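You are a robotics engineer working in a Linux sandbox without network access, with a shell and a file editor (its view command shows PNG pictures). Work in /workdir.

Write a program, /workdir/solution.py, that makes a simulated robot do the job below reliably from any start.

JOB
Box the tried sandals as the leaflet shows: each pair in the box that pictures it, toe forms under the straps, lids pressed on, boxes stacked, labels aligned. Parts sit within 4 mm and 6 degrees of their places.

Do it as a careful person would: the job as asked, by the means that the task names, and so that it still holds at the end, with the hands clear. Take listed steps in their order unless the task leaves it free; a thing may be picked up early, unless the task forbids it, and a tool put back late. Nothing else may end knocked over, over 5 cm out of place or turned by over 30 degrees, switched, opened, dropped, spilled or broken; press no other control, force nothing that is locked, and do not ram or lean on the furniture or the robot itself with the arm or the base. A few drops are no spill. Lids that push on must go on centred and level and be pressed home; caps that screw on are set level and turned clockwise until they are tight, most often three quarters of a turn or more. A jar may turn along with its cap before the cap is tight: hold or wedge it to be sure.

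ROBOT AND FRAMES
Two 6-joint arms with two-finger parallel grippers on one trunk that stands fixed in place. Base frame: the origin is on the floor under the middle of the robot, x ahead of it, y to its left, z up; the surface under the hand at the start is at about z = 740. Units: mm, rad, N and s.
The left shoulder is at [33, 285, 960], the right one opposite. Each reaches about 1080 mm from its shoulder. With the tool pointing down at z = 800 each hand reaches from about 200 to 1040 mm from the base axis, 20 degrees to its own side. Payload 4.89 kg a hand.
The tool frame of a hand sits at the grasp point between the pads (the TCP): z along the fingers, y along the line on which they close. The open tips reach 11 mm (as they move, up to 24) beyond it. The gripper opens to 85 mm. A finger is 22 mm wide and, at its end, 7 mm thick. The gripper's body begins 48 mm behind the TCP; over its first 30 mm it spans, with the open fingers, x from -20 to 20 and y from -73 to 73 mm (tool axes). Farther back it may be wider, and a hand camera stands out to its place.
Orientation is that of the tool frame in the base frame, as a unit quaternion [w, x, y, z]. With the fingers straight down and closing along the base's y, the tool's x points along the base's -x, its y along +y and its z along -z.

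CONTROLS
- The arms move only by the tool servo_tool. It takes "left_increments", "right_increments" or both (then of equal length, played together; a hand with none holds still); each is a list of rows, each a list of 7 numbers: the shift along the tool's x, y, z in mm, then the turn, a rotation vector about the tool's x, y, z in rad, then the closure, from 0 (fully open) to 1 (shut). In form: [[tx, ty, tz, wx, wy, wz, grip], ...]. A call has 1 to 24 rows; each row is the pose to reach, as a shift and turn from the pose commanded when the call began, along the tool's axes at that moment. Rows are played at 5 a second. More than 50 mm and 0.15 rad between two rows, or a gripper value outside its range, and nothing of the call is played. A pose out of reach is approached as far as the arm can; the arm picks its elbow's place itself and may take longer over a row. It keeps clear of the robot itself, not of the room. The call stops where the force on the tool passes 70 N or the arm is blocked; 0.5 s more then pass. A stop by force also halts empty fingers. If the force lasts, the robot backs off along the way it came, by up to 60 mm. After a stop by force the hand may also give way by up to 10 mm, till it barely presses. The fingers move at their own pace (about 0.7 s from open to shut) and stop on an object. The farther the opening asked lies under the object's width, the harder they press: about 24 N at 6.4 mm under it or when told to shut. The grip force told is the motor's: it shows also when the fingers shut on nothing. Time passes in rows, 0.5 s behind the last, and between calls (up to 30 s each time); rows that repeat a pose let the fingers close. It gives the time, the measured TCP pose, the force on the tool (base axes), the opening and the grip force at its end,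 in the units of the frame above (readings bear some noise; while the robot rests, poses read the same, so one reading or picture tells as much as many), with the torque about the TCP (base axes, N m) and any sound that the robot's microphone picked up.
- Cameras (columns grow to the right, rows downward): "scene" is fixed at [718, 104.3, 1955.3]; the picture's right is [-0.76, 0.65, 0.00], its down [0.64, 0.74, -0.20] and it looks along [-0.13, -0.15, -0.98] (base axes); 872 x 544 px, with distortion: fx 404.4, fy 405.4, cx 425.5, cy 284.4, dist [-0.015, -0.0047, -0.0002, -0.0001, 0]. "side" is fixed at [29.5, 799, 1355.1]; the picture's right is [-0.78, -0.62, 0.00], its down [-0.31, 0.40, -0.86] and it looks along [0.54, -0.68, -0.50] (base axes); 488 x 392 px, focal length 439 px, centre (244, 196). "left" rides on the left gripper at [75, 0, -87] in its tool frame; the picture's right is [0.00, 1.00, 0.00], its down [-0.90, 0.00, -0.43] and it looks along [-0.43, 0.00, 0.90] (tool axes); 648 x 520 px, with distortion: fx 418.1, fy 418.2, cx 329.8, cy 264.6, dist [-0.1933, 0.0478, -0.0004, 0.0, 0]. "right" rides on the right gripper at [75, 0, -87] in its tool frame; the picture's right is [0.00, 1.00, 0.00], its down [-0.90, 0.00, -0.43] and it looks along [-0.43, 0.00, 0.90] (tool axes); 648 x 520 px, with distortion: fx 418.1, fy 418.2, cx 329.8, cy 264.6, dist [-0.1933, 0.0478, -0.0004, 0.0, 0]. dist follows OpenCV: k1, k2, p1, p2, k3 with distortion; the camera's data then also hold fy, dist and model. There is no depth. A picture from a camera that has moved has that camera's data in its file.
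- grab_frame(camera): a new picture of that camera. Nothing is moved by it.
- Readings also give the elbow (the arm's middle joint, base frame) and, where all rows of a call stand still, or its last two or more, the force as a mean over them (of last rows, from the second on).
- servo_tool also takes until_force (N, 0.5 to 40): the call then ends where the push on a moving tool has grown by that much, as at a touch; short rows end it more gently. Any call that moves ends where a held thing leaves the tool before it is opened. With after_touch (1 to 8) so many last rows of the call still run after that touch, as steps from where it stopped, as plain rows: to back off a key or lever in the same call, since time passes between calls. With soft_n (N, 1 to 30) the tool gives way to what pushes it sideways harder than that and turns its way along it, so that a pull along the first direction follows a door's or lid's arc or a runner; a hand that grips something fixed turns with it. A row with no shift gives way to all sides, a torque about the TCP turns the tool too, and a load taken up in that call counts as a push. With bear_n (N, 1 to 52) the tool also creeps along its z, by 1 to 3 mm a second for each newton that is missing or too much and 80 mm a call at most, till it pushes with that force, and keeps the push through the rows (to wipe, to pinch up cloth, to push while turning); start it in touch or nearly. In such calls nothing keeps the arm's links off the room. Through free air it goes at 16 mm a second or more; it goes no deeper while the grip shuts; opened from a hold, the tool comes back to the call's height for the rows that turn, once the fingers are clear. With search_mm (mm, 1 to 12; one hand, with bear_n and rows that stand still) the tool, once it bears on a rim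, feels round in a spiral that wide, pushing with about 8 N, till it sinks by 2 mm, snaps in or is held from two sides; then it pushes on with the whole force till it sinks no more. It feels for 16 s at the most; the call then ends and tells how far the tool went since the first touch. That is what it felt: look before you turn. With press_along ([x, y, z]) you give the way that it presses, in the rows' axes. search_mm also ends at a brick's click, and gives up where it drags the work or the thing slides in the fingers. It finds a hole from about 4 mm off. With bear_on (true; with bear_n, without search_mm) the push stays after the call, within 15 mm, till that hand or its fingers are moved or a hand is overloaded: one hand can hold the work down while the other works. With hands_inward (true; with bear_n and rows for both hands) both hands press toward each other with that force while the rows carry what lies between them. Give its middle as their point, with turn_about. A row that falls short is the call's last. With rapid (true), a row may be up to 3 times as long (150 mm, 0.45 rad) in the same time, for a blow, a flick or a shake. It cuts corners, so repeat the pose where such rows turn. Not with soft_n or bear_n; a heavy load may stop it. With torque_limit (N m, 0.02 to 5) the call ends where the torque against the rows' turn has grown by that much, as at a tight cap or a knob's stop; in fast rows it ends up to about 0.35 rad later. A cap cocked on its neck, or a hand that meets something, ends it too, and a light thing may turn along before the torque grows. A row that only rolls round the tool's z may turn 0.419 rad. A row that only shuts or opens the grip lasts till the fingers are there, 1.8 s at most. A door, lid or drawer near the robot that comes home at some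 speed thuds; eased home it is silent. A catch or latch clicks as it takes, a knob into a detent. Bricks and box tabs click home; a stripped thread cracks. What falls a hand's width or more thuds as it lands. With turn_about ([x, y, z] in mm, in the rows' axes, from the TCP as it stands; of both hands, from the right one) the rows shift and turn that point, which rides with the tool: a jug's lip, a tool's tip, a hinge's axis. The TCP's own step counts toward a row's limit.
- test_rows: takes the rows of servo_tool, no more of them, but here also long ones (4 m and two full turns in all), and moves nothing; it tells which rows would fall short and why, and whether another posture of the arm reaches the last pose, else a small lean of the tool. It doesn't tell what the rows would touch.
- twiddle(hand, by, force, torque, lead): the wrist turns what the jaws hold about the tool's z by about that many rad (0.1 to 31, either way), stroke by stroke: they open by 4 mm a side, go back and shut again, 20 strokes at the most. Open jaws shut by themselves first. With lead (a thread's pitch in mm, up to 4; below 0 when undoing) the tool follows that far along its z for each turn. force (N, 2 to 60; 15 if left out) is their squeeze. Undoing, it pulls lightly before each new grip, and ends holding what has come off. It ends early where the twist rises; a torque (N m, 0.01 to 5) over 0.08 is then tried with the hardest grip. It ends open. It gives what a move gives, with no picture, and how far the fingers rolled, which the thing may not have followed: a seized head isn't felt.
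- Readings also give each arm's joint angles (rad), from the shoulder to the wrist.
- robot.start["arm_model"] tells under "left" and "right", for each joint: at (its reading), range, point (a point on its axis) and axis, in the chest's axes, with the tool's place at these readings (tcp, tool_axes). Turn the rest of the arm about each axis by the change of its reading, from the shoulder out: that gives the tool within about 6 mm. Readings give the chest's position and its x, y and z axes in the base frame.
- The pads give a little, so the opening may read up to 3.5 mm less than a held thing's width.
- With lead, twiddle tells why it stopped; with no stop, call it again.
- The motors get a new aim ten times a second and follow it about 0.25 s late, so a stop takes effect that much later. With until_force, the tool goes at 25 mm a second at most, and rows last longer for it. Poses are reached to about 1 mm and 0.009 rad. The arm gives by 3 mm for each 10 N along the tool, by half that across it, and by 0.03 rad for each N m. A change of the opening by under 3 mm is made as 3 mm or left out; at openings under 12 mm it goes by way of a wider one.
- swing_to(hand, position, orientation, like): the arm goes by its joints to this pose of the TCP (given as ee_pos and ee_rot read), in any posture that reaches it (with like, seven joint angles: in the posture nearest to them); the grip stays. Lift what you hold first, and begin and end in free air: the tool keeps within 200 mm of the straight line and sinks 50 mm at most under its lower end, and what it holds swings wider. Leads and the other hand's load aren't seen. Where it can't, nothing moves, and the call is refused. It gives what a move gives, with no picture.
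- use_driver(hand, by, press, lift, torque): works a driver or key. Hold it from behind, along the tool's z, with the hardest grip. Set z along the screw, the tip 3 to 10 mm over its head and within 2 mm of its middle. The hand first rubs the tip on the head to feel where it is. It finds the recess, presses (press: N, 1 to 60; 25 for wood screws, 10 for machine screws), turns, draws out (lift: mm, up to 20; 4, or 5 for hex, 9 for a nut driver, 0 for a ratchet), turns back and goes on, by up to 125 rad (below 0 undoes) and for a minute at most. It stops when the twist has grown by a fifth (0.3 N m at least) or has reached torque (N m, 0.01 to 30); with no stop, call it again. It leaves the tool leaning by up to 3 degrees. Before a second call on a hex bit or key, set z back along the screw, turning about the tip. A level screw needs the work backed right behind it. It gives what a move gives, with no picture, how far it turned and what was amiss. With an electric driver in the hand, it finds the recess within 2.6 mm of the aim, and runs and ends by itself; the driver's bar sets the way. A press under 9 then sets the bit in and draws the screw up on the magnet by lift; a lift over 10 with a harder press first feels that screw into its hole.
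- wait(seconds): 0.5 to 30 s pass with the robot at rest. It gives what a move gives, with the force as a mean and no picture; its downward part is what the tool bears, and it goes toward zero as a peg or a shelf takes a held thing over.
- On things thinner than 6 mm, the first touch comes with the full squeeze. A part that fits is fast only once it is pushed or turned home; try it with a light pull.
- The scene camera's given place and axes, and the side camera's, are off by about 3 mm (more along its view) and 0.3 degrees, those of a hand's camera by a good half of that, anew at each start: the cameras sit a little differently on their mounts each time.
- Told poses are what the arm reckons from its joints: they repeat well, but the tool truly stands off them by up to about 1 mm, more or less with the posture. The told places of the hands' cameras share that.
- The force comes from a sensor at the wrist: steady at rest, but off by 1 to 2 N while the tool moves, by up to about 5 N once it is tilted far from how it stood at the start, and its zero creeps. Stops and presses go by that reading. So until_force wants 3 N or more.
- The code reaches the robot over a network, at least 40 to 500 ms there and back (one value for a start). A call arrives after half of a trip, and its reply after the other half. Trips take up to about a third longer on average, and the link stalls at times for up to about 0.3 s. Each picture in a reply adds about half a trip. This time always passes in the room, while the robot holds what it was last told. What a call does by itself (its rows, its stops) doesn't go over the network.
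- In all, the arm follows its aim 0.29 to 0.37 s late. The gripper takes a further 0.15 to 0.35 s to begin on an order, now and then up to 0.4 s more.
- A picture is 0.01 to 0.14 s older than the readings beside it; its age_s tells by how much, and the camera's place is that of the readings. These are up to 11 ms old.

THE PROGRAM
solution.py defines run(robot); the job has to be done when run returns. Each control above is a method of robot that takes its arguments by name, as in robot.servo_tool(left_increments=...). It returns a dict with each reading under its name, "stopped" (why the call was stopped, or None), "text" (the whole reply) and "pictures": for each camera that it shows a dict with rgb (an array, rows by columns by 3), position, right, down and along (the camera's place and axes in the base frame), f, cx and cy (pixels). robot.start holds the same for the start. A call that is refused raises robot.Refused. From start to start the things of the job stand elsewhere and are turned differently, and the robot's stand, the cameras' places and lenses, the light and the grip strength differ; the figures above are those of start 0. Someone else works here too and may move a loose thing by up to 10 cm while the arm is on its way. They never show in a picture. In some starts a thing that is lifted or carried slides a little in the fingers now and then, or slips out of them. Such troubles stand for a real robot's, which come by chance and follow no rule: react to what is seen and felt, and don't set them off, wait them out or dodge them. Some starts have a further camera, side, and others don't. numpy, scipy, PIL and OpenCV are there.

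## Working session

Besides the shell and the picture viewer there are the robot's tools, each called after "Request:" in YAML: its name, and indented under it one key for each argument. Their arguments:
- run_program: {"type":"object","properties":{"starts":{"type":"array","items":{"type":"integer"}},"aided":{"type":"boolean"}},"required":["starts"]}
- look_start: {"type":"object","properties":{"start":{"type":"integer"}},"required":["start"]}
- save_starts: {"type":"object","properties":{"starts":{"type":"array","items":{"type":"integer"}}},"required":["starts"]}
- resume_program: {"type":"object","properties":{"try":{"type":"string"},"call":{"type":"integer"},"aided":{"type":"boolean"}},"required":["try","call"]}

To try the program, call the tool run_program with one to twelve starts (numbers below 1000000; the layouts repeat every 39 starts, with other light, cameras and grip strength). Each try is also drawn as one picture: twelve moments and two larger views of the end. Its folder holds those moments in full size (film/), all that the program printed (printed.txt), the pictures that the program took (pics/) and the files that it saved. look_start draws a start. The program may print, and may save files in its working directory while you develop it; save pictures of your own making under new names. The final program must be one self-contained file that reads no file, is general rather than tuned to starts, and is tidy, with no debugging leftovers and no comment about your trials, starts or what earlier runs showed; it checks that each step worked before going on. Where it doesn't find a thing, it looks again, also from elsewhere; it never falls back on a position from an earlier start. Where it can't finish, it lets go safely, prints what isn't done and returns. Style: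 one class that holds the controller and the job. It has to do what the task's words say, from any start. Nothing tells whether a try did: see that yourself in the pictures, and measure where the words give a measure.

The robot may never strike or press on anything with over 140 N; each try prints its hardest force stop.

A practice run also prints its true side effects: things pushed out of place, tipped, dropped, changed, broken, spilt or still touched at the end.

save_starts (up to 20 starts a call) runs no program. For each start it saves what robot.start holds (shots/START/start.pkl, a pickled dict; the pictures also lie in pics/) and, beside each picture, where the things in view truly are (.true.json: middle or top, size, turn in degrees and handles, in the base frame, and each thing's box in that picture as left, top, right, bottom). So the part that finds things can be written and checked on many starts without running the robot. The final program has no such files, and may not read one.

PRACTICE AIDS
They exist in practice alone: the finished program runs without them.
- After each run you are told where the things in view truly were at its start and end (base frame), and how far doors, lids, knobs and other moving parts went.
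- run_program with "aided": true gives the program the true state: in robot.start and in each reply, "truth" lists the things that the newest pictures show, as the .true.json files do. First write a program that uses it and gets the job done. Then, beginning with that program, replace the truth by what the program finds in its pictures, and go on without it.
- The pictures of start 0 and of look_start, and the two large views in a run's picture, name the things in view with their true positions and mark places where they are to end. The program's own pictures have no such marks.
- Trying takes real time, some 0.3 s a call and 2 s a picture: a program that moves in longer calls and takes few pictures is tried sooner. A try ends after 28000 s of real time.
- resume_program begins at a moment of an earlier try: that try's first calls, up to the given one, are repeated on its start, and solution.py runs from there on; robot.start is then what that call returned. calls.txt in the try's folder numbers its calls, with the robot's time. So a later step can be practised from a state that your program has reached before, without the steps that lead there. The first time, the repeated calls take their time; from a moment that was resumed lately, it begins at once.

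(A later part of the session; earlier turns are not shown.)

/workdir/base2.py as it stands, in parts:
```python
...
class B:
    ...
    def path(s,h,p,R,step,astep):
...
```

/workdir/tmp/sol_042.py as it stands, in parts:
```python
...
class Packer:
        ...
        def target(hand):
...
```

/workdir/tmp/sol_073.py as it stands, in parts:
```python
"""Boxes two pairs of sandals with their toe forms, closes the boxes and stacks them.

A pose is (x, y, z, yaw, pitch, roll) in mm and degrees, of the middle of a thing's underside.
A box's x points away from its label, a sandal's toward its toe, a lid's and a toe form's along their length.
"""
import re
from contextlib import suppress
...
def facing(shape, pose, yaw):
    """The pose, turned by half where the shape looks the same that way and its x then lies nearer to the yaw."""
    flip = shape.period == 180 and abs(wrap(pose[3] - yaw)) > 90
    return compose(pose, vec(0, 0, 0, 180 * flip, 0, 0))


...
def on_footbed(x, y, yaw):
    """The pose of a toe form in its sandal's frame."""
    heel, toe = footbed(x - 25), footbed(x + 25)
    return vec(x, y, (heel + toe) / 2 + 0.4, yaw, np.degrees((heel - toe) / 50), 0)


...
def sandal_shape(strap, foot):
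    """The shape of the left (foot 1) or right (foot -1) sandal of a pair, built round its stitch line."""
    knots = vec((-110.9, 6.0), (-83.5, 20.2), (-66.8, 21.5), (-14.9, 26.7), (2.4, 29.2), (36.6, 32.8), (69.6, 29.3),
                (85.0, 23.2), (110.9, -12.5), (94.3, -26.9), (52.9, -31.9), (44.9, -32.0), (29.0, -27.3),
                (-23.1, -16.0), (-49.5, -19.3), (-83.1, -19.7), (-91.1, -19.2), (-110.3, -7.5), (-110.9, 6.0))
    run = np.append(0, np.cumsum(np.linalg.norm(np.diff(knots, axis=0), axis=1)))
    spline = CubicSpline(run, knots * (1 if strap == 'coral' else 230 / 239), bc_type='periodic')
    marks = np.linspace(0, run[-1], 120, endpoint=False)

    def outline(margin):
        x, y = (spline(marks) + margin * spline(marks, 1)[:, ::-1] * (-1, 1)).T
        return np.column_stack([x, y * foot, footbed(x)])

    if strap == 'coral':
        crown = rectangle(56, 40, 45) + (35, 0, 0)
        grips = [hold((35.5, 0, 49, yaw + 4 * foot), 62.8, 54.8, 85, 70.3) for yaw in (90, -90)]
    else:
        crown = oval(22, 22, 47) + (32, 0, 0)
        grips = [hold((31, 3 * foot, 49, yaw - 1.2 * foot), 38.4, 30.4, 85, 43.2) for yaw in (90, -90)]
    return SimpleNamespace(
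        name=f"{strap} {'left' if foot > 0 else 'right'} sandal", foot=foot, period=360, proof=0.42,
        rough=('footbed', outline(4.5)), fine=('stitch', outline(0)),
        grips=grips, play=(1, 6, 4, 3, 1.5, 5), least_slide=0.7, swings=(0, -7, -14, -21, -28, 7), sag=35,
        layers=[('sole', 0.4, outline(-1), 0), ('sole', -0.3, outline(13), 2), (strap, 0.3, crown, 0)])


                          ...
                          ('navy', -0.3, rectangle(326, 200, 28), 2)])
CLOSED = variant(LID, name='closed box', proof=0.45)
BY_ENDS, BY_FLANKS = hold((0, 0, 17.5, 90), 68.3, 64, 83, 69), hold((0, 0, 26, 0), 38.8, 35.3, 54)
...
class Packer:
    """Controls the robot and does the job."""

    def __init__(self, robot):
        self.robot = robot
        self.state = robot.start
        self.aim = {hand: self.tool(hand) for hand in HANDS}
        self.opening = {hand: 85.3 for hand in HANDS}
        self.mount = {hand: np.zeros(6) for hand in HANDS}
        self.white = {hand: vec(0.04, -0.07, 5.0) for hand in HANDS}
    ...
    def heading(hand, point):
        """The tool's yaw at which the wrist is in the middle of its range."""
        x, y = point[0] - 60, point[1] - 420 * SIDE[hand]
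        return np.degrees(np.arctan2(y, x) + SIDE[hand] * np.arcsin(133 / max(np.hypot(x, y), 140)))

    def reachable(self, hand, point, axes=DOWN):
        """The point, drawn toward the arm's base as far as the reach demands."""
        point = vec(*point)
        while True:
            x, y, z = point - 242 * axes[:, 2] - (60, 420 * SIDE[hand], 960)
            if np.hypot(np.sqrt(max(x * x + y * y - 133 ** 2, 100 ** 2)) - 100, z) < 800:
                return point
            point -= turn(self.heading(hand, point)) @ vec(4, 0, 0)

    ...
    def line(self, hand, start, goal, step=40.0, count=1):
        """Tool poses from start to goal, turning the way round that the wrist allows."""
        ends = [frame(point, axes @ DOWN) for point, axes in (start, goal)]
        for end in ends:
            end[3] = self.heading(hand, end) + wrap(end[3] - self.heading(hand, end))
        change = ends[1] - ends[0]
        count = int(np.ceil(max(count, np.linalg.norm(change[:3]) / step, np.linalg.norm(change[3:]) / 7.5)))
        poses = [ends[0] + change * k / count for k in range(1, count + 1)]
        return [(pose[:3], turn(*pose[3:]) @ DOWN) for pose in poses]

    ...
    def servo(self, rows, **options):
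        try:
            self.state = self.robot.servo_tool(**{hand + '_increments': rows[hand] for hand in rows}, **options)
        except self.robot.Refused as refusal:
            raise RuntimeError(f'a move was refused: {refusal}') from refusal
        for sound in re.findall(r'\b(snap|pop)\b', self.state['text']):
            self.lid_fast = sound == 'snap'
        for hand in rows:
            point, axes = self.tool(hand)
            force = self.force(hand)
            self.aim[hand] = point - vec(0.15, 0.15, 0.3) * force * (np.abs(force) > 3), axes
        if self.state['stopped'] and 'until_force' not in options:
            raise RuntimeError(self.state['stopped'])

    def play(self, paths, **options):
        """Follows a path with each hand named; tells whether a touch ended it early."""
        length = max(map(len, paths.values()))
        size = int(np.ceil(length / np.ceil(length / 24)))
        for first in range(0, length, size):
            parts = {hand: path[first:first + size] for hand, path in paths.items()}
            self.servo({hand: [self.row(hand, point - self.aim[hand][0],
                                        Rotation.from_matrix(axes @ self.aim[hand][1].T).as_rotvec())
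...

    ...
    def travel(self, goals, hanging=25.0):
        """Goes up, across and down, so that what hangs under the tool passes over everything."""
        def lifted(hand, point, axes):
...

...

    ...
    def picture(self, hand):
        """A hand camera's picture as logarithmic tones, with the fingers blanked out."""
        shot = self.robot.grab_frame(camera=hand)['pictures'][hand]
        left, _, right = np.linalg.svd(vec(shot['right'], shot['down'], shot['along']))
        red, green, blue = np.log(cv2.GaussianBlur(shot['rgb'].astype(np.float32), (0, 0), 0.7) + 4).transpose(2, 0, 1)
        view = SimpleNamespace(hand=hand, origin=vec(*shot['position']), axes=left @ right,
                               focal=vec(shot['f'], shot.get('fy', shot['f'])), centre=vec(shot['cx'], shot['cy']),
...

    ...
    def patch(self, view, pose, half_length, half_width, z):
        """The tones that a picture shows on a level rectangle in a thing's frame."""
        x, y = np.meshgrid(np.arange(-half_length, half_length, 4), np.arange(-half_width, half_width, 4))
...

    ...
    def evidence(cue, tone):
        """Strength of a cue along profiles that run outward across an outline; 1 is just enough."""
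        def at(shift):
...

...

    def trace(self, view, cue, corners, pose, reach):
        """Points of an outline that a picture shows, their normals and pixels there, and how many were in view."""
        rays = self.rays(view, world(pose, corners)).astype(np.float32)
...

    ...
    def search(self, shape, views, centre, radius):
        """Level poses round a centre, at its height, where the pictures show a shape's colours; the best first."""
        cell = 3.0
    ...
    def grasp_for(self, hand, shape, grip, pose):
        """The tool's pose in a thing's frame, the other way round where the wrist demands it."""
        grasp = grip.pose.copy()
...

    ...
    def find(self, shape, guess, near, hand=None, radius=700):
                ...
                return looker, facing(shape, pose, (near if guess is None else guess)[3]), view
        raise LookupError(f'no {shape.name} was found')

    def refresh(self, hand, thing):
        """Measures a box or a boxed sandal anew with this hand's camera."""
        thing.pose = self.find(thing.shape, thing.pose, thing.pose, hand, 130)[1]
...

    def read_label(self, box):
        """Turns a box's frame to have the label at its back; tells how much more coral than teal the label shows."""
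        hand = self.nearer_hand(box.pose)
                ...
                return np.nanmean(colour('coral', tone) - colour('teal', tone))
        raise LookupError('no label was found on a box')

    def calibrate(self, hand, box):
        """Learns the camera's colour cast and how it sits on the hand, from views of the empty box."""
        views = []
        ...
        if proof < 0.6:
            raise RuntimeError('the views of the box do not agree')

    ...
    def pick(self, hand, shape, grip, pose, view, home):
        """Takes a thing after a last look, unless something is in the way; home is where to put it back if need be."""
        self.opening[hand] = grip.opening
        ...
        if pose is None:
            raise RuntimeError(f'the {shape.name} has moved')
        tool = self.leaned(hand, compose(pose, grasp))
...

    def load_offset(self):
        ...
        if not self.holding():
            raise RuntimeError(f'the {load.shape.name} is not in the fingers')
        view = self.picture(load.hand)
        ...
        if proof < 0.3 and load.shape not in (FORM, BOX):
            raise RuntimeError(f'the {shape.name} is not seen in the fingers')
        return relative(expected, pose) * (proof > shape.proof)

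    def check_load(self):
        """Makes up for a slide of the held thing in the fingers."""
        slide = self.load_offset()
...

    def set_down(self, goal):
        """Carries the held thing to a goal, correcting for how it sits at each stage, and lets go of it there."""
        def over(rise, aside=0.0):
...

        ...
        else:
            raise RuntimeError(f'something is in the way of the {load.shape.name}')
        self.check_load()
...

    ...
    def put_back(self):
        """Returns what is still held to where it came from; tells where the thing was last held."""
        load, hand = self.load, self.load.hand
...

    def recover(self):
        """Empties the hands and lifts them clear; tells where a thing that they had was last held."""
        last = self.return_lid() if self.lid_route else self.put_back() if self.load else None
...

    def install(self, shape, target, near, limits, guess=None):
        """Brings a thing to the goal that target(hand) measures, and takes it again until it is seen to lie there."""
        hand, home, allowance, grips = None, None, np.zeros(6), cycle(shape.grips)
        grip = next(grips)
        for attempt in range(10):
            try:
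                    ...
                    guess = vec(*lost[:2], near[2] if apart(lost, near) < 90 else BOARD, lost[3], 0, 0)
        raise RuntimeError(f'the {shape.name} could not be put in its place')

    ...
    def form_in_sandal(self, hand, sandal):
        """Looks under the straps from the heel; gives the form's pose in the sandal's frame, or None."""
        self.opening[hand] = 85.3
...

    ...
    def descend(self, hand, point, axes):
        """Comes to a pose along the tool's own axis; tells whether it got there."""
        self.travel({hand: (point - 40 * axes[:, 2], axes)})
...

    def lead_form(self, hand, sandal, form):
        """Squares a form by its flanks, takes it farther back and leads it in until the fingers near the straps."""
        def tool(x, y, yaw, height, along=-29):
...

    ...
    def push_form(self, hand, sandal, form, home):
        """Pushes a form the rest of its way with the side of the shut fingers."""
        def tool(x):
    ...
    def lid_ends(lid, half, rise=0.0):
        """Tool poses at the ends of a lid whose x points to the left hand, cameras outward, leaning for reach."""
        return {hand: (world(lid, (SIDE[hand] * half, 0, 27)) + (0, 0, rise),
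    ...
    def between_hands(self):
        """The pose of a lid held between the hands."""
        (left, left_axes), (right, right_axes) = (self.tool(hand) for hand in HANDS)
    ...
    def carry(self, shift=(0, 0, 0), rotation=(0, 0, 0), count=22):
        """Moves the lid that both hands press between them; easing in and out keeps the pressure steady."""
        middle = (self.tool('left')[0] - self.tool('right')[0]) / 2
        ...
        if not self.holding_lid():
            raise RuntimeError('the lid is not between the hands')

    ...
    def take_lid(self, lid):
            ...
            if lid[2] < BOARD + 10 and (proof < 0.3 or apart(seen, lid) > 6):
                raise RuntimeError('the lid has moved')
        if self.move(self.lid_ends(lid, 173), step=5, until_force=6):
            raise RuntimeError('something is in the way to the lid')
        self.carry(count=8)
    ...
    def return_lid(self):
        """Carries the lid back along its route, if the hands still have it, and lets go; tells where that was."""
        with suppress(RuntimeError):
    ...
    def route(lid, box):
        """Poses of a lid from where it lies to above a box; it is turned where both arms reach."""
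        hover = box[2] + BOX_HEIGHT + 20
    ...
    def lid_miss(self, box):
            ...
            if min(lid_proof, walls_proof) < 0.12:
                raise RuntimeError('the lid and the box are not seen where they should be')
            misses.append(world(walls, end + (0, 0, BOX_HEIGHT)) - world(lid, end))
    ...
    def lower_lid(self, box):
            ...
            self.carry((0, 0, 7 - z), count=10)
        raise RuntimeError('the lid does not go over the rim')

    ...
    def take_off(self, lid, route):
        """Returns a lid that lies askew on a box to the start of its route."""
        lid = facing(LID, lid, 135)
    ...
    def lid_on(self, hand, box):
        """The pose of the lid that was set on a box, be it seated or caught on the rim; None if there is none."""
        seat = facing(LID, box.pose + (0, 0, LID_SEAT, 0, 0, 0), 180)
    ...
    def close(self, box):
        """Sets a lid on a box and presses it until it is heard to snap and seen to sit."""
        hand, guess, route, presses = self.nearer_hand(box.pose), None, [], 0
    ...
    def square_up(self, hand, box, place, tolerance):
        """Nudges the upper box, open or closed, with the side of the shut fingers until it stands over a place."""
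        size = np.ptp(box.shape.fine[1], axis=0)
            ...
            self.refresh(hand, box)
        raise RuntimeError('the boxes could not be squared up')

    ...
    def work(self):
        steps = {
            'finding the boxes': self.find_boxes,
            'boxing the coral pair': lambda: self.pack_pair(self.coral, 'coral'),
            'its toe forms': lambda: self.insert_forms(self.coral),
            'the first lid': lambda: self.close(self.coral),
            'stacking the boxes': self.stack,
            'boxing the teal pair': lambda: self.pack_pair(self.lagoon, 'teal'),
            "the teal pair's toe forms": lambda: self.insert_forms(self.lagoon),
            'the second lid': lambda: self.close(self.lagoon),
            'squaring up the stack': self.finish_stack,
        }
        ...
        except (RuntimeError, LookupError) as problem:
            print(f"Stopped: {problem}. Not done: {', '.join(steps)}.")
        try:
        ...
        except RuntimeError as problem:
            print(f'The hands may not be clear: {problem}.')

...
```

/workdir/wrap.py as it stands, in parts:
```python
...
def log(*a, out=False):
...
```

View /workdir/tmp/m.png

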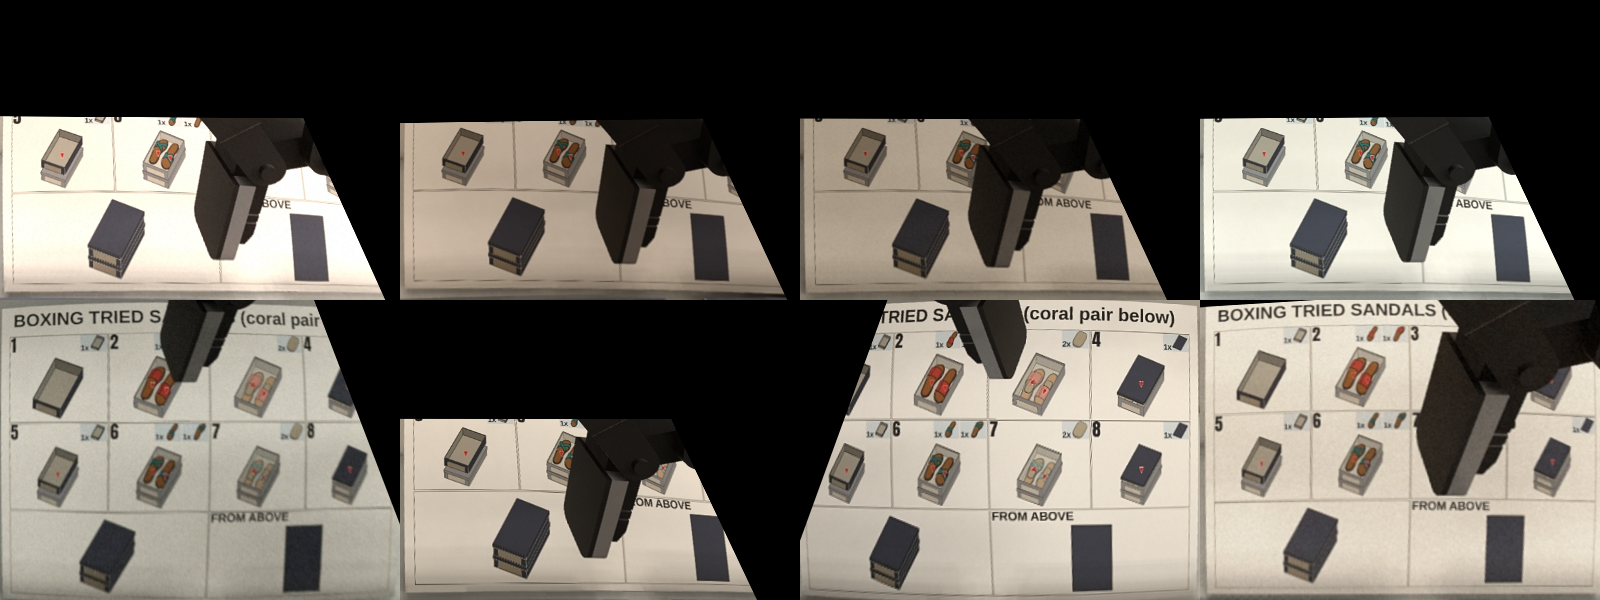

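```bash
cd /workdir && cat > sol.py <<'E'
"""Boxes two pairs of sandals with their toe forms, closes the boxes and stacks them.

A pose is (x, y, z, yaw, pitch, roll) in mm and degrees, of the middle of a thing's underside.
A box's x points away from its label, a sandal's toward its toe, a lid's and a toe form's along their length.
Things are found by their colours and measured by fitting their outlines to pictures of the hand cameras.
"""
import re
from contextlib import suppress
from itertools import cycle
from types import SimpleNamespace

import cv2
import numpy as np
from scipy.interpolate import CubicSpline
from scipy.spatial.transform import Rotation

HANDS = ('left', 'right')
SIDE = {'left': 1, 'right': -1}
ARM_BASE = {hand: np.array([60.0, 420.0 * SIDE[hand], 960.0]) for hand in HANDS}
ARM_OFFSET = 133.0
DOWN = np.diag([-1.0, 1.0, -1.0])
CAMERA = np.array([75.0, 0.0, -87.0])
WIDE_OPEN = 85.3
USUAL_GREY = (0.04, -0.07, 5.0)

BOARD = 749.0
BOX_FLOOR, BOX_HEIGHT, LID_SEAT, LID_HEIGHT = 4.0, 96.0, 70.0, 28.0
SANDAL_BERTH = 6.0
LID_LEAN, WALL_LEAN = 10.0, 17.0

# A toe form's stations along its sandal, and across it for the left (1) and the right (-1) foot.
FORM_START, FORM_ENTERED, FORM_HOME = -58.5, 13.0, 23.5
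FORM_OVERHANGING = {1: -8.7, -1: -10.0}
FORM_OUTWARD = {1: 1.6, -1: -1.6}

# How far a fit may stray from its guess, in each part of the pose.
FREE = (15, 15, 12, 10, 10, 10)
LEVEL = (15, 15, 0.01, 10, 0.01, 0.01)


# Geometry

def vec(*values):
    return np.array(values, float)


def unit(vector):
    return vector / np.linalg.norm(vector)


def wrap(angle, period=360.0):
    return (angle + period / 2) % period - period / 2


def turn(yaw=0.0, pitch=0.0, roll=0.0):
    return Rotation.from_euler('ZYX', [yaw, pitch, roll], degrees=True).as_matrix()


def rotation_between(first, second):
    return Rotation.from_matrix(second @ first.T).as_rotvec()


def frame(point, axes):
    return np.append(point, Rotation.from_matrix(axes).as_euler('ZYX', degrees=True))


def world(pose, points):
    return np.asarray(points, float) @ turn(*pose[3:]).T + pose[:3]


def compose(parent, pose):
    return frame(world(parent, pose[:3]), turn(*parent[3:]) @ turn(*pose[3:]))


def relative(parent, pose):
    axes = turn(*parent[3:]).T
    return frame(axes @ (pose[:3] - parent[:3]), axes @ turn(*pose[3:]))


def level(pose, z):
    return vec(*pose[:2], z, pose[3], 0, 0)


def facing(shape, pose, yaw):
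    """The pose, turned by half where the shape looks the same that way and its x then lies nearer to the yaw."""
    flip = shape.period == 180 and abs(wrap(pose[3] - yaw)) > 90
    return compose(pose, vec(0, 0, 0, 180 * flip, 0, 0))


def tilt(pose):
    return np.degrees(np.arccos(min(turn(*pose[3:])[2, 2], 1)))


def apart(first, second):
    return np.linalg.norm(first[:2] - second[:2])


def tip_length(opening):
    """How far the finger tips reach beyond the grasp point."""
    return np.sqrt(57.5 ** 2 - (opening / 2 - 5.5) ** 2) - 33


# Colours

def ramp(values, low, high):
    return np.clip((values - low) / (high - low), 0, 1)


# Shares from 0 to 1, by log(red / green), log(blue / green) and log(green), all taken against the boxes' grey.
COLOURS = {
    'navy': lambda u, v, g: (np.maximum(ramp(v, 0.05, 0.12), ramp(-g, 0.9, 1.3) * ramp(v, -0.16, -0.08))
                             * ramp(u, -0.4, -0.25) * ramp(-u, -0.25, -0.15)),
    'grey': lambda u, v, g: ramp(-np.abs(u / 2 - v - 0.03), -0.2, -0.14) * ramp(g, -1.5, -1.1),
    'beige': lambda u, v, g: ramp(u / 2 - v, 0.03, 0.06) * ramp(v - u / 2, -0.24, -0.16) * ramp(g, -1.1, -0.7),
    'sole': lambda u, v, g: ramp(u, 0.22, 0.32) * ramp(-v - u, -0.1, 0.05),
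    'coral': lambda u, v, g: ramp(u, 0.35, 0.5) * ramp(u + v, 0.1, 0.3),
    'teal': lambda u, v, g: ramp(-u, 0.2, 0.35),
}


def colour(name, tone):
    return COLOURS[name](*np.moveaxis(tone, -1, 0))


# Shapes. The fields of a shape are:
#   rough, fine   the outlines that a fit begins and ends with, each as (cue, points)
#   proof         the share of its outline that a fit must find
#   layers        what a search looks for, each as (colour, weight, outline, stroke or 0 to fill)
#   grips         the ways to take it, the best first
#   play, swings  how it may shift and pitch in the fingers; sag is the room that this takes below it
#   least_slide   the smallest such shift that is made up for

def rectangle(length, width, z):
    return vec((1, 1, 1), (-1, 1, 1), (-1, -1, 1), (1, -1, 1)) * (length / 2, width / 2, z)


def oval(length, width, z):
    angles = np.linspace(0, 2 * np.pi, 48, endpoint=False)
    circle = np.column_stack([np.cos(angles), np.sin(angles), 0 * angles])
    return np.sign(circle) * np.abs(circle) ** 0.6 * (length / 2, width / 2, 0) + (0, 0, z)


def footbed(x):
    return np.interp(x, (-55, 20), (15.4, 11.7))


def on_footbed(x, y, yaw):
    """The pose of a toe form in its sandal's frame."""
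    heel, toe = footbed(x - 25), footbed(x + 25)
    return vec(x, y, (heel + toe) / 2 + 0.4, yaw, np.degrees((heel - toe) / 50), 0)


def make_grip(place, opening, squeeze, width, soft=None):
    """The tool's x, y, z and yaw in a thing's frame, and the opening that it comes with, asks for and then reads.

    soft is the free length of a part that the fingers shorten.
    """
    return SimpleNamespace(pose=vec(*place, 0, 0), opening=opening, squeeze=squeeze, width=width, soft=soft)


def sandal_shape(strap, foot):
    """The shape of the left (foot 1) or right (foot -1) sandal of a pair, built round its stitch line."""
    knots = vec((-110.9, 6.0), (-83.5, 20.2), (-66.8, 21.5), (-14.9, 26.7), (2.4, 29.2), (36.6, 32.8), (69.6, 29.3),
                (85.0, 23.2), (110.9, -12.5), (94.3, -26.9), (52.9, -31.9), (44.9, -32.0), (29.0, -27.3),
                (-23.1, -16.0), (-49.5, -19.3), (-83.1, -19.7), (-91.1, -19.2), (-110.3, -7.5), (-110.9, 6.0))
    run = np.append(0, np.cumsum(np.linalg.norm(np.diff(knots, axis=0), axis=1)))
    spline = CubicSpline(run, knots * (1 if strap == 'coral' else 230 / 239), bc_type='periodic')
    marks = np.linspace(0, run[-1], 120, endpoint=False)

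    def outline(margin):
        x, y = (spline(marks) + margin * spline(marks, 1)[:, ::-1] * (-1, 1)).T
        return np.column_stack([x, y * foot, footbed(x)])

    if strap == 'coral':
        crown = rectangle(56, 40, 45) + (35, 0, 0)
        grips = [make_grip((35.5, 0, 49, yaw + 4 * foot), 85, 54.8, 62.8, soft=70.3) for yaw in (90, -90)]
    else:
        crown = oval(22, 22, 47) + (32, 0, 0)
        grips = [make_grip((31, 3 * foot, 49, yaw - 1.2 * foot), 85, 30.4, 38.4, soft=43.2) for yaw in (90, -90)]
    return SimpleNamespace(
        name=f"{strap} {'left' if foot > 0 else 'right'} sandal", foot=foot, period=360, proof=0.42,
        rough=('footbed', outline(4.5)), fine=('stitch', outline(0)),
        layers=[('sole', 0.4, outline(-1), 0), ('sole', -0.3, outline(13), 2), (strap, 0.3, crown, 0)],
        grips=grips, play=(1, 6, 4, 3, 1.5, 5), swings=(0, -7, -14, -21, -28, 7), sag=35, least_slide=0.7)


def plain_shape(name, cue, rings, **more):
    outline = (cue, np.vstack(rings))
    return SimpleNamespace(name=name, period=180, rough=outline, fine=outline, **more)


def variant(shape, **changes):
    return SimpleNamespace(**{**vars(shape), **changes})


def squashed(shape, grip, width):
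    """The shape as it looks in the fingers."""
    if not grip.soft:
        return shape
    middle, scale = vec(grip.pose[0], 0, 0), vec(width / grip.soft, 1, 1)
    rough, fine = ((cue, middle + (points - middle) * scale) for cue, points in (shape.rough, shape.fine))
    return variant(shape, rough=rough, fine=fine)


BY_WALL = make_grip((0, -86, 70, 0), 26, 0, 3)
BY_ENDS = make_grip((0, 0, 17.5, 90), 83, 64, 68.3, soft=69)
BY_FLANKS = make_grip((0, 0, 26, 0), 54, 35.3, 38.8)

BOX = plain_shape(
    'box', 'lining', [rectangle(295.4, 169.2, 82)], proof=0.6,
    layers=[('navy', 0.3, rectangle(298, 172, BOX_HEIGHT), 1), ('grey', 0.5, rectangle(268, 146, BOX_HEIGHT), 3),
            ('grey', -0.2, rectangle(298, 172, BOX_HEIGHT), 1)],
    grips=[BY_WALL], play=(6, 3, 6, 2, 5, 5), swings=(0,), sag=20, least_slide=2.5)
WALLS = plain_shape('box', 'outside', [rectangle(299, 173.4, z) for z in (0, BOX_HEIGHT)])
LID = plain_shape(
    'lid', 'outside', [rectangle(306.4, 180.4, z) for z in (0, LID_HEIGHT)], proof=0.65,
    layers=[('navy', 0.3, rectangle(296, 170, LID_HEIGHT), 0), ('navy', 0.4, rectangle(296, 170, LID_HEIGHT), 2),
            ('navy', -0.3, rectangle(326, 200, LID_HEIGHT), 2)])
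CLOSED = variant(LID, name='closed box', proof=0.45)
FORM = plain_shape(
    'toe form', 'form',
    [oval(70 - inset, 41.3 - inset, z) for inset, z in ((0, 2.5), (0, 7), (4.5, 14), (7.5, 17), (15, 18))], proof=0.6,
    layers=[('beige', 0.55, oval(60, 31, 13), 0), ('beige', -0.45, oval(86, 57, 13), 2)],
    grips=[BY_ENDS, BY_FLANKS], play=(0.3, 6, 3, 1, 0.5, 1), swings=(0,), sag=0, least_slide=2.5)
TUCKED_FORM = plain_shape('toe form', 'shaded', [FORM.fine[1]])


def best_of(fits):
    return max(fits, key=lambda fit: fit[1])


class Packer:
    """Controls the robot and does the job."""

    def __init__(self, robot):
        self.robot = robot
        self.state = robot.start
        self.aim = {hand: self.tool(hand) for hand in HANDS}
        self.opening = {hand: WIDE_OPEN for hand in HANDS}
        self.mount = {hand: np.zeros(6) for hand in HANDS}
        self.white = {hand: vec(*USUAL_GREY) for hand in HANDS}
        self.ceiling = BOARD + BOX_HEIGHT + 2  # the top of the highest thing on the board
        self.coral = self.lagoon = None
        self.overview = []  # pictures of the whole board
        self.settled = []  # shapes and poses of things that a search is to pass over
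        self.vacated = []  # free places on the board
        self.base = {}  # the upper box's place, as each hand's camera sees it
        self.load = None  # what one hand holds
        self.lid_route = []  # the way that a lid between the hands has come
        self.lid_fast = False

    # Arms

    def tool(self, hand):
        w, x, y, z = self.state[hand + '_ee_rot']
        return vec(*self.state[hand + '_ee_pos']), Rotation.from_quat([x, y, z, w]).as_matrix()

    def force(self, hand):
        return vec(*self.state[hand + '_force'])

    def width(self, hand):
        return self.state[hand + '_width']

    @staticmethod
    def heading(hand, point):
        """The tool's yaw at which the wrist is in the middle of its range."""
        x, y = point[:2] - ARM_BASE[hand][:2]
        return np.degrees(np.arctan2(y, x) + SIDE[hand] * np.arcsin(ARM_OFFSET / max(np.hypot(x, y), 140)))

    def reachable(self, hand, point, axes=DOWN):
        """The point, drawn toward the arm's base as far as the reach demands."""
        point = vec(*point)
        while True:
            x, y, z = point - 242 * axes[:, 2] - ARM_BASE[hand]
            if np.hypot(np.sqrt(max(x * x + y * y - ARM_OFFSET ** 2, 100 ** 2)) - 100, z) < 800:
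                return point
            point -= turn(self.heading(hand, point)) @ vec(4, 0, 0)

    def leaned(self, hand, pose):
        """The tool's pose, leaned outward as far as it takes to come that near to the arm's base."""
        lean = np.interp(apart(pose, ARM_BASE[hand]), (165, 195, 228, 284), (30, 20, 10, 0))
        heading = self.heading(hand, pose)
        return frame(pose[:3], turn(heading, lean) @ turn(-heading) @ turn(*pose[3:]))

    def line(self, hand, start, goal, step=40.0, count=1):
        """Tool poses from start to goal, turning the way round that the wrist allows."""
        ends = [frame(point, axes @ DOWN) for point, axes in (start, goal)]
        for end in ends:
            end[3] = self.heading(hand, end) + wrap(end[3] - self.heading(hand, end))
        change = ends[1] - ends[0]
        count = int(np.ceil(max(count, np.linalg.norm(change[:3]) / step, np.linalg.norm(change[3:]) / 7.5)))
        poses = [ends[0] + change * k / count for k in range(1, count + 1)]
        return [(pose[:3], turn(*pose[3:]) @ DOWN) for pose in poses]

    def row(self, hand, shift, rotation=(0, 0, 0)):
        axes = self.aim[hand][1]
        closure = np.clip(1 - self.opening[hand] / WIDE_OPEN, 0, 1)
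        return [float(value) for value in (*axes.T @ shift, *axes.T @ rotation, closure)]

    def servo(self, rows, **options):
        try:
            self.state = self.robot.servo_tool(**{hand + '_increments': rows[hand] for hand in rows}, **options)
        except self.robot.Refused as refusal:
            raise RuntimeError(f'a move was refused: {refusal}') from refusal
        for sound in re.findall(r'\b(snap|pop)\b', self.state['text']):
            self.lid_fast = sound == 'snap'
        for hand in rows:
            point, axes = self.tool(hand)
            force = self.force(hand)
            give = vec(0.15, 0.15, 0.3) * force * (np.abs(force) > 3)
            self.aim[hand] = point - give, axes
        if self.state['stopped'] and 'until_force' not in options:
            raise RuntimeError(self.state['stopped'])

    def play(self, paths, **options):
        """Follows a path with each hand named; tells whether a touch ended it early."""
        def rows(hand, path):
            start, start_axes = self.aim[hand]
            return [self.row(hand, point - start, rotation_between(start_axes, axes)) for point, axes in path]

        length = max(map(len, paths.values()))
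        size = int(np.ceil(length / np.ceil(length / 24)))
        for first in range(0, length, size):
            self.servo({hand: rows(hand, path[first:first + size]) for hand, path in paths.items()}, **options)
            if self.state['stopped']:
                return True
        return False

    def move(self, goals, step=40.0, **options):
        count = max(len(self.line(hand, self.aim[hand], goal, step)) for hand, goal in goals.items())
        paths = {hand: self.line(hand, self.aim[hand], goal, step, count) for hand, goal in goals.items()}
        return self.play({hand: path + path[-1:] for hand, path in paths.items()}, **options)

    def travel(self, goals, hanging=25.0):
        """Goes up, across and down, so that what hangs under the tool passes over everything."""
        def lifted(hand, point, axes):
            height = self.ceiling + hanging + 18
            return (self.reachable(hand, (*point[:2], height), axes) if point[2] < height else point), axes

        routes = {hand: [self.aim[hand], lifted(hand, *self.aim[hand]), lifted(hand, *goal), goal]
                  for hand, goal in goals.items()}
        step = 30.0 if self.load else 45.0
        paths = {hand: [] for hand in goals}
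        for leg in range(3):
            count = max(len(self.line(hand, *route[leg:leg + 2], step)) for hand, route in routes.items())
            for hand, route in routes.items():
                paths[hand] += self.line(hand, *route[leg:leg + 2], step, count)
        self.play({hand: path + path[-1:] * 3 for hand, path in paths.items()})

    def set_opening(self, hand, opening):
        self.opening[hand] = opening
        self.play({hand: [self.aim[hand]] * 3})

    def let_go(self, hand, opening):
        if opening != self.opening[hand]:
            self.set_opening(hand, opening)
        point, axes = self.aim[hand]
        self.move({hand: (point - 30 * axes[:, 2], axes)}, step=10)

    def park(self, *hands):
        goals = {hand: (vec(330, 560 * SIDE[hand], 1080), DOWN) for hand in hands}
        goals = {hand: goal for hand, goal in goals.items() if np.linalg.norm(self.aim[hand][0] - goal[0]) > 10}
        if goals:
            self.travel(goals)

    # Pictures

    def picture(self, hand):
        """A hand camera's picture as logarithmic tones, with the fingers blanked out."""
        shot = self.robot.grab_frame(camera=hand)['pictures'][hand]
        left, _, right = np.linalg.svd(vec(shot['right'], shot['down'], shot['along']))
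        smooth = cv2.GaussianBlur(shot['rgb'].astype(np.float32), (0, 0), 0.7)
        red, green, blue = np.log(smooth + 4).transpose(2, 0, 1)
        view = SimpleNamespace(hand=hand, origin=vec(*shot['position']), axes=left @ right,
                               focal=vec(shot['f'], shot.get('fy', shot['f'])), centre=vec(shot['cx'], shot['cy']),
                               lens=shot.get('dist', [0] * 5), tone=np.dstack([red - green, blue - green, green]))
        point, axes = self.tool(hand)
        gap, tip = self.width(hand) / 2, tip_length(self.width(hand))
        pad = (gap - 2, tip + 2), (gap + 9, tip + 2), (gap - 2, tip - 42), (gap + 14, tip - 42)
        link = (gap - 2, tip - 40), (gap + 22, tip - 40), (66, -66), (gap / 2, -66)
        for side in (1, -1):
            for half, section in ((12, pad), (14, link)):
                corners = vec(*[(x, side * y, z) for x in (-half, half) for y, z in section])
                self.blank(view, point + corners @ axes.T)
        return view

    def blank(self, view, points):
        pixels = np.clip(self.project(view, points), -3000, 3000)
        cv2.fillConvexPoly(view.tone, cv2.convexHull(pixels.astype(np.int32)), (np.nan,) * 3)

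    def look_from(self, hand, camera, yaw):
        self.park(*(other for other in HANDS if other != hand))
        axes = turn(yaw) @ DOWN
        point = camera - axes @ CAMERA
        point[2] = max(point[2], self.ceiling + 43)
        self.travel({hand: (self.reachable(hand, point), axes)})
        return self.picture(hand)

    def look_at(self, hand, point, distance, yaw):
        distance = max(distance, self.ceiling + 130 - point[2])
        return self.look_from(hand, point[:3] + turn(yaw) @ vec(-0.22, 0, 1) * distance, yaw)

    def rays(self, view, points):
        local = world(self.mount[view.hand], (points - view.origin) @ view.axes.T)
        return local[..., :2] / np.maximum(local[..., 2:], 1)

    def project(self, view, points):
        rays = self.rays(view, points)
        k1, k2, p1, p2, k3 = view.lens
        square = np.minimum((rays ** 2).sum(-1, keepdims=True), 2.0)
        radial = 1 + square * (k1 + square * (k2 + square * k3))
        bent = rays * (radial + 2 * rays @ vec([p2], [p1])) + square * (p2, p1)
        return bent * view.focal + view.centre

    def sample(self, view, pixels):
        maps = pixels.reshape(len(pixels), -1, 2).astype(np.float32)
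        tone = cv2.remap(view.tone, maps, None, cv2.INTER_LINEAR, borderValue=(np.nan,) * 3)
        return tone.reshape(*pixels.shape[:-1], 3) - self.white[view.hand]

    def patch(self, view, pose, half_length, half_width, z):
        """The tones that a picture shows on a level rectangle in a thing's frame."""
        x, y = np.meshgrid(np.arange(-half_length, half_length, 4), np.arange(-half_width, half_width, 4))
        return self.sample(view, self.project(view, world(pose, np.dstack([x, y, 0 * x + z]))))

    @staticmethod
    def evidence(cue, tone):
        """Strength of a cue along profiles that run outward across an outline; 1 is just enough."""
        def at(shift):
            return tone[:, 4 + shift:tone.shape[1] - 4 + shift]

        lighter = (np.exp(at(1)[..., 2]) - np.exp(at(-1)[..., 2])) / 0.06
        if cue == 'outside':
            warmer = np.maximum((at(1) - at(-1)) @ vec(0.5, -1, 0) / 0.12, 0) ** 0.3
            return np.maximum(lighter, warmer) * colour('navy', at(-2)) * (1 - colour('navy', at(3)))
        if cue == 'lining':
            return -lighter * colour('navy', at(2)) * (1 - colour('navy', at(-3)))
        if cue == 'stitch':
            inner, middle, outer = (np.exp(at(shift) @ vec(0, 1, 1)) for shift in (-2, 0, 2))
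            on_sole = colour('sole', at(-4)) * colour('sole', (at(3) + at(4)) / 2)
            return (2 * middle / (inner + outer) - 1) / 0.06 * on_sole
        uncovered = 1 - np.maximum(colour('coral', at(4)), colour('teal', at(4)))
        if cue == 'footbed':
            sole_ends = colour('sole', at(-3)) * (1 - colour('sole', at(4)))
            return (at(-1) - at(1))[..., 0] / 0.05 * sole_ends * uncovered
        if cue == 'shaded':
            bare = 1 - np.maximum.reduce([colour(name, at(-4)) for name in ('sole', 'coral', 'teal')])
            return (at(-1) - at(1)) @ vec(0, 1, 1) / 0.1 * bare * uncovered
        step = (at(1) + at(2) - at(-1) - at(-2)) @ vec(0.25, -0.5, 0)
        warmth = at(-4) @ vec(0.5, -1, 0)
        pale = np.where(step > 0, ramp(-warmth, -0.32, -0.25), ramp(-warmth, -0.2, -0.15))
        return np.abs(step) / 0.035 * ramp(warmth, 0.03, 0.06) * pale * (1 - colour('beige', at(4))) * uncovered

    def trace(self, view, cue, corners, pose, reach):
        """Points of an outline that a picture shows, their normals and pixels there, and how many were in view."""
        rays = self.rays(view, world(pose, corners)).astype(np.float32)
        solid = cue in ('outside', 'form', 'shaded')
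        order = cv2.convexHull(rays, returnPoints=False)[:, 0] if solid else np.arange(len(rays))
        sense = np.sign(cv2.contourArea(rays[order], oriented=True))
        order = np.append(order, order[0])
        run = np.append(0, np.cumsum(np.linalg.norm(np.diff(rays[order], axis=0), axis=1)))
        marks = np.linspace(0, run[-1], int(np.clip(run[-1] / 0.012, 50, 900)), endpoint=False)
        points, ahead = (np.column_stack([np.interp(marks + lead, run, axis) for axis in corners[order].T])
                         for lead in (0, 0.001))
        pixels = self.project(view, world(pose, points))
        along = self.project(view, world(pose, ahead)) - pixels
        along /= np.linalg.norm(along, axis=1, keepdims=True) + 1e-9
        normals = along[:, ::-1] * (sense, -sense)
        offsets = np.arange(-reach - 5, reach + 6)
        grid = (pixels[:, None, None] + offsets[:, None, None] * normals[:, None, None]
                + np.arange(-3, 4)[:, None] * along[:, None, None])
        strength = self.evidence(cue, self.sample(view, grid).mean(2))
        in_view = np.isfinite(strength[:, reach + 1]).sum()
        strength = np.nan_to_num(strength)
        inner = strength[:, 1:-1]
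        peaks = np.where((inner > 1) & (inner >= strength[:, :-2]) & (inner >= strength[:, 2:]), inner, 0)
        best = 1 + np.argmax(np.sqrt(peaks) / (1 + (offsets[5:-5] / reach) ** 2), axis=1)
        before, peak, after = (strength[np.arange(len(best)), best + k] for k in (-1, 0, 1))
        shift = best - reach - 1 + (after - before) / np.maximum(4 * peak - 2 * before - 2 * after, 1e-6)
        found = peaks.any(1)
        return points[found], normals[found], (pixels + shift[:, None] * normals)[found], in_view

    def fit(self, shape, guess, views, slack, calibrate=False):
        """The pose that lays a shape's outline on the pictures, and the least share of it that one of them shows."""
        hand = views[0].hand
        start = np.append(np.zeros(6), self.mount[hand] if calibrate else [])
        stiffness = np.diag(1 / vec(*slack, 2, 2, 2, 0.25, 0.25, 0.25)[:len(start)] ** 2)
        nudges = 0.01 * np.eye(len(start) + 1)[:, 1:]

        def errors(values):
            if calibrate:
                self.mount[hand] = values[6:]
            pose = compose(guess, values[:6])
            return [((self.project(view, world(pose, points)) - seen) * normals).sum(1)
                    for view, points, normals, seen, _ in matches]

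        values = start
        for reach in (20, 14, 9, 6, 4, 3, 3):
            outline = shape.rough if reach > 10 else shape.fine
            matches = [(view, *self.trace(view, *outline, compose(guess, values[:6]), reach)) for view in views]
            for scale in (reach / 3, reach / 6):
                error, *nudged = (np.concatenate(errors(values + nudge)) for nudge in nudges)
                slopes = (np.array(nudged) - error) / 0.01
                weighted = slopes * 0.25 / (1 + (error / scale) ** 2)
                gradient = weighted @ error + stiffness @ (values - start)
                values = values - np.linalg.solve(weighted @ slopes.T + stiffness, gradient)
        shares = [np.sum(np.abs(error) < 1.2) / max(match[-1], 30) for error, match in zip(errors(values), matches)]
        return compose(guess, values[:6]), min(shares)

    def measure(self, shape, guess, views, floor, rigour=1.0):
        """The pose of a thing near a guess, made exact where it lies level on the floor; None if it isn't there."""
        free, free_proof = self.fit(shape, guess, views, FREE)
        pose, proof = best_of(self.fit(shape, level(start, floor), views, LEVEL) for start in (guess, free))
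        doubt = 0.6 if shape is FORM and floor > BOARD + 10 else 0.8 if shape in (FORM, CLOSED) else 1
        if (tilt(free) > 2 or abs(free[2] - floor) > 3.5) and proof < doubt * free_proof:
            pose = free
        return pose if max(proof, free_proof) > rigour * shape.proof else None

    def chart(self, name, views, points):
        """A map from -1 to 1 of a colour at a grid of points; the steepest views count most."""
        total, weights = 0, 1e-4
        for view in views:
            share = colour(name, self.sample(view, self.project(view, points)))
            steep = ((view.origin[2] - points[..., 2]) / np.linalg.norm(view.origin - points, axis=-1)) ** 8
            total = total + np.nan_to_num(2 * share - 1) * steep
            weights = weights + np.isfinite(share) * steep
        return (total / weights).astype(np.float32)

    @staticmethod
    def stencil(corners, stroke):
        half = int(np.linalg.norm(corners, axis=1).max()) + 3
        image = np.zeros((2 * half + 1,) * 2, np.float32)
        drawn = [np.round((corners + half) * 16).astype(np.int32)]
        if stroke:
            cv2.polylines(image, drawn, True, 1, stroke, shift=4)
        else:
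            cv2.fillPoly(image, drawn, 1, shift=4)
        return image / image.sum()

    def search(self, shape, views, centre, radius):
        """Level poses round a centre, at its height, where the pictures show a shape's colours; the best first."""
        cell = 3.0
        span = np.arange(-radius - 165, radius + 166, cell)
        ground = np.stack([*np.meshgrid(centre[0] + span, centre[1] + span), np.full((len(span),) * 2, centre[2])], -1)
        charts = [self.chart(name, views, ground + (0, 0, corners[:, 2].mean()))
                  for name, _, corners, _ in shape.layers]
        best, best_yaw = np.full(ground.shape[:2], -1.0), np.zeros(ground.shape[:2])
        for yaw in range(0, shape.period, 10 if shape is FORM else 5):
            score = 0
            for chart, (_, weight, corners, stroke) in zip(charts, shape.layers):
                stencil = self.stencil((corners @ turn(yaw).T)[:, :2] / cell, stroke)
                score = score + weight * cv2.filter2D(chart, -1, stencil, borderType=cv2.BORDER_CONSTANT)
            best_yaw[score > best] = yaw
            best = np.maximum(best, score)
        best[np.abs(ground - centre[:3]).max(-1) > radius] = -1
        poses, enough = [], max(0.3, 0.7 * best.max())
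        while len(poses) < 6 and best.max() > enough:
            spot = np.unravel_index(best.argmax(), best.shape)
            poses.append(vec(*ground[spot], best_yaw[spot], 0, 0))
            best[np.linalg.norm(ground - ground[spot], axis=-1) < 0.9 * np.ptp(shape.fine[1][:, 1])] = -1
        return poses

    # Finding things

    def survey(self):
        self.overview = []
        for x, pitch in ((330, 0), (560, 0), (760, -6)):
            self.travel({hand: (vec(x, 250 * SIDE[hand], 1110), turn(0, pitch) @ DOWN) for hand in HANDS})
            self.overview += [self.picture(hand) for hand in HANDS]

    @staticmethod
    def nearer_hand(pose):
        return 'left' if pose[1] > 0 else 'right'

    def inspect(self, hand, shape, guess):
        """Looks at a thing from close by, following it if it lies aside; gives its pose, or None, and the picture."""
        for _ in range(3):
            if shape in (BOX, LID, CLOSED):
                yaw = guess[3] + 90 + 180 * round((self.heading(hand, guess) - guess[3] - 90) / 180)
                view = self.look_at(hand, world(guess, (0, 0, BOX_HEIGHT if shape is BOX else LID_HEIGHT)), 275, yaw)
            else:
                view = self.look_at(hand, guess, 250, guess[3] + self.grasp_for(hand, shape, shape.grips[0], guess)[3])
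            pose = self.measure(shape, guess, [view], guess[2])
            if pose is None:
                starts = self.search(shape, [view], guess, 130)
                poses = (self.measure(shape, start, [view], guess[2]) for start in starts)
                pose = next((pose for pose in poses if pose is not None and not self.is_settled(shape, pose)), None)
            if pose is None:
                break
            moved, guess = apart(pose, guess), facing(shape, pose, guess[3])
            if moved < 20:
                return guess, view
        return None, view

    def is_settled(self, shape, pose):
        return any(kind is shape and apart(pose, place) < 35 for kind, place in self.settled)

    def candidates(self, shape, guess, near, radius):
        """Places to look for a thing: where it should be, where the overview shows one, and where a new one does."""
        def shown(floor):
            poses = self.search(shape, self.overview, vec(*near[:2], floor), radius)
            return sorted((pose for pose in poses if not self.is_settled(shape, pose)), key=lambda p: apart(p, near))

        if guess is not None:
            yield guess
        yield from shown(BOARD)
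        self.survey()
        for floor in (BOARD, self.ceiling - BOX_HEIGHT - 2, self.ceiling - 20):
            yield from shown(floor)

    def find(self, shape, guess, near, hand=None, radius=700):
        """Gives the hand that saw a thing, its pose and the picture, and blanks the thing out of the overview."""
        for place in self.candidates(shape, guess, near, radius):
            looker = hand if hand and apart(place, near) < 150 else self.nearer_hand(place)
            pose, view = self.inspect(looker, shape, place)
            if pose is not None:
                for part in self.overview:
                    self.blank(part, world(pose, shape.rough[1]))
                return looker, facing(shape, pose, (near if guess is None else guess)[3]), view
        raise LookupError(f'no {shape.name} was found')

    def refresh(self, hand, thing):
        """Measures a box or a boxed sandal anew with this hand's camera."""
        thing.pose = self.find(thing.shape, thing.pose, thing.pose, hand, 130)[1]
        return thing.pose

    def read_label(self, box):
        """Turns a box's frame to have the label at its back; tells how much more coral than teal the label shows."""
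        hand = self.nearer_hand(box.pose)
        face = np.stack(np.meshgrid([-150], np.arange(-55, 56), np.arange(15, 70)), -1)[:, 0]
        for half_turn in (0, 180):
            pose = box.pose + (0, 0, 0, half_turn, 0, 0)
            camera = world(pose, (-235, 0, 260)) + (0, 70 * SIDE[hand], 0)
            view = self.look_from(hand, camera, pose[3])
            tone = self.sample(view, self.project(view, world(pose, face)))
            if np.nanmean(colour('navy', tone)) < 0.5:
                box.pose = pose
                return np.nanmean(colour('coral', tone) - colour('teal', tone))
        raise LookupError('no label was found on a box')

    def calibrate(self, hand, box):
        """Learns the camera's colour cast and how it sits on the hand, from views of the empty box."""
        views = []
        for distance, yaw in ((280, 90), (330, 0), (280, -90), (190, -90)):
            views.append(self.look_at(hand, world(box.pose, (0, 0, BOX_HEIGHT)), distance, box.pose[3] + yaw))
            box.pose = self.fit(BOX, box.pose, views, LEVEL)[0]
        self.white[hand] += np.nanmedian(self.patch(views[0], box.pose, 100, 50, BOX_FLOOR), (0, 1))
        box.pose, proof = self.fit(BOX, box.pose, views, LEVEL, calibrate=True)
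        if proof < 0.6:
            self.mount[hand], self.white[hand] = np.zeros(6), vec(*USUAL_GREY)
            raise RuntimeError('the views of the box do not agree')

    def find_boxes(self, retries=2):
        try:
            self.settled = []
            self.survey()
            for _ in range(2):
                self.settled.append((BOX, level(self.find(BOX, None, vec(450, 0, BOARD, 0, 0, 0))[1], BOARD)))
            boxes, self.settled = [SimpleNamespace(shape=BOX, pose=pose) for _, pose in self.settled], []
            self.lagoon, self.coral = sorted(boxes, key=self.read_label)
            for hand in HANDS:
                self.calibrate(hand, self.coral)
        except (RuntimeError, LookupError):
            if not retries:
                raise
            self.find_boxes(retries - 1)

    # Handling with one hand

    @staticmethod
    def tool_at(pose, rise=0.0):
        return pose[:3] + (0, 0, rise), turn(*pose[3:]) @ DOWN

    def tool_pose(self, hand):
        point, axes = self.tool(hand)
        return frame(point, axes @ DOWN)

    def grasp_for(self, hand, shape, grip, pose):
        """The tool's pose in a thing's frame, the other way round where the wrist demands it."""
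        grasp = grip.pose.copy()
        if grip is BY_WALL:
            grasp[1] *= np.sign(-SIDE[hand] * np.cos(np.radians(pose[3])))
        tool = compose(pose, grasp)
        if abs(wrap(tool[3] - self.heading(hand, tool))) > (165 if shape.period == 360 else 90):
            grasp[3] += 180
        return grasp

    def held_pose(self):
        return compose(self.tool_pose(self.load.hand), relative(self.load.grasp, np.zeros(6)))

    def holding(self):
        width = self.width(self.load.hand)
        return abs(width - self.load.grip.width) < 7 and width > self.opening[self.load.hand] + 1.2

    def pick(self, hand, shape, grip, pose, view, home):
        """Takes a thing after a last look, unless something is in the way; home is where to put it back if need be."""
        self.opening[hand] = grip.opening
        grasp = self.grasp_for(hand, shape, grip, pose)
        above = compose(pose, grasp)
        self.travel({hand: self.tool_at(level(above, above[2] + 55))})
        pose = self.measure(shape, pose, [view, self.picture(hand)], max(pose[2], BOARD), 0.5)
        if pose is None:
            raise RuntimeError(f'the {shape.name} has moved')
        tool = self.leaned(hand, compose(pose, grasp))
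        self.move({hand: self.tool_at(compose(tool, vec(0, 0, 45, 0, 0, 0)))})
        self.move({hand: self.tool_at(tool)}, step=5, until_force=6)
        if np.linalg.norm(self.tool(hand)[0] - tool[:3]) > 4:
            self.let_go(hand, grip.opening)
            return False
        self.set_opening(hand, grip.squeeze)
        self.load = SimpleNamespace(hand=hand, shape=shape, grip=grip, home=home, bias=np.zeros(6),
                                    grasp=relative(pose, self.tool_pose(hand)), hanging=grasp[2] + 8 + shape.sag)
        if shape in (FORM, BOX):
            self.load.bias = self.load_offset()
        else:
            self.check_load()
        return True

    def load_offset(self):
        """How far off its expected pose the held thing appears; nought for a form or box that can't be made out."""
        load = self.load
        if not self.holding():
            raise RuntimeError(f'the {load.shape.name} is not in the fingers')
        view = self.picture(load.hand)
        shape = squashed(load.shape, load.grip, self.width(load.hand))
        expected = compose(self.held_pose(), load.bias)
        pivot = load.grip.pose * (1, 1, 1, 0, 0, 0)
        starts = (compose(compose(expected, pivot + (0, 0, 0, 0, pitch, 0)), -pivot) for pitch in shape.swings)
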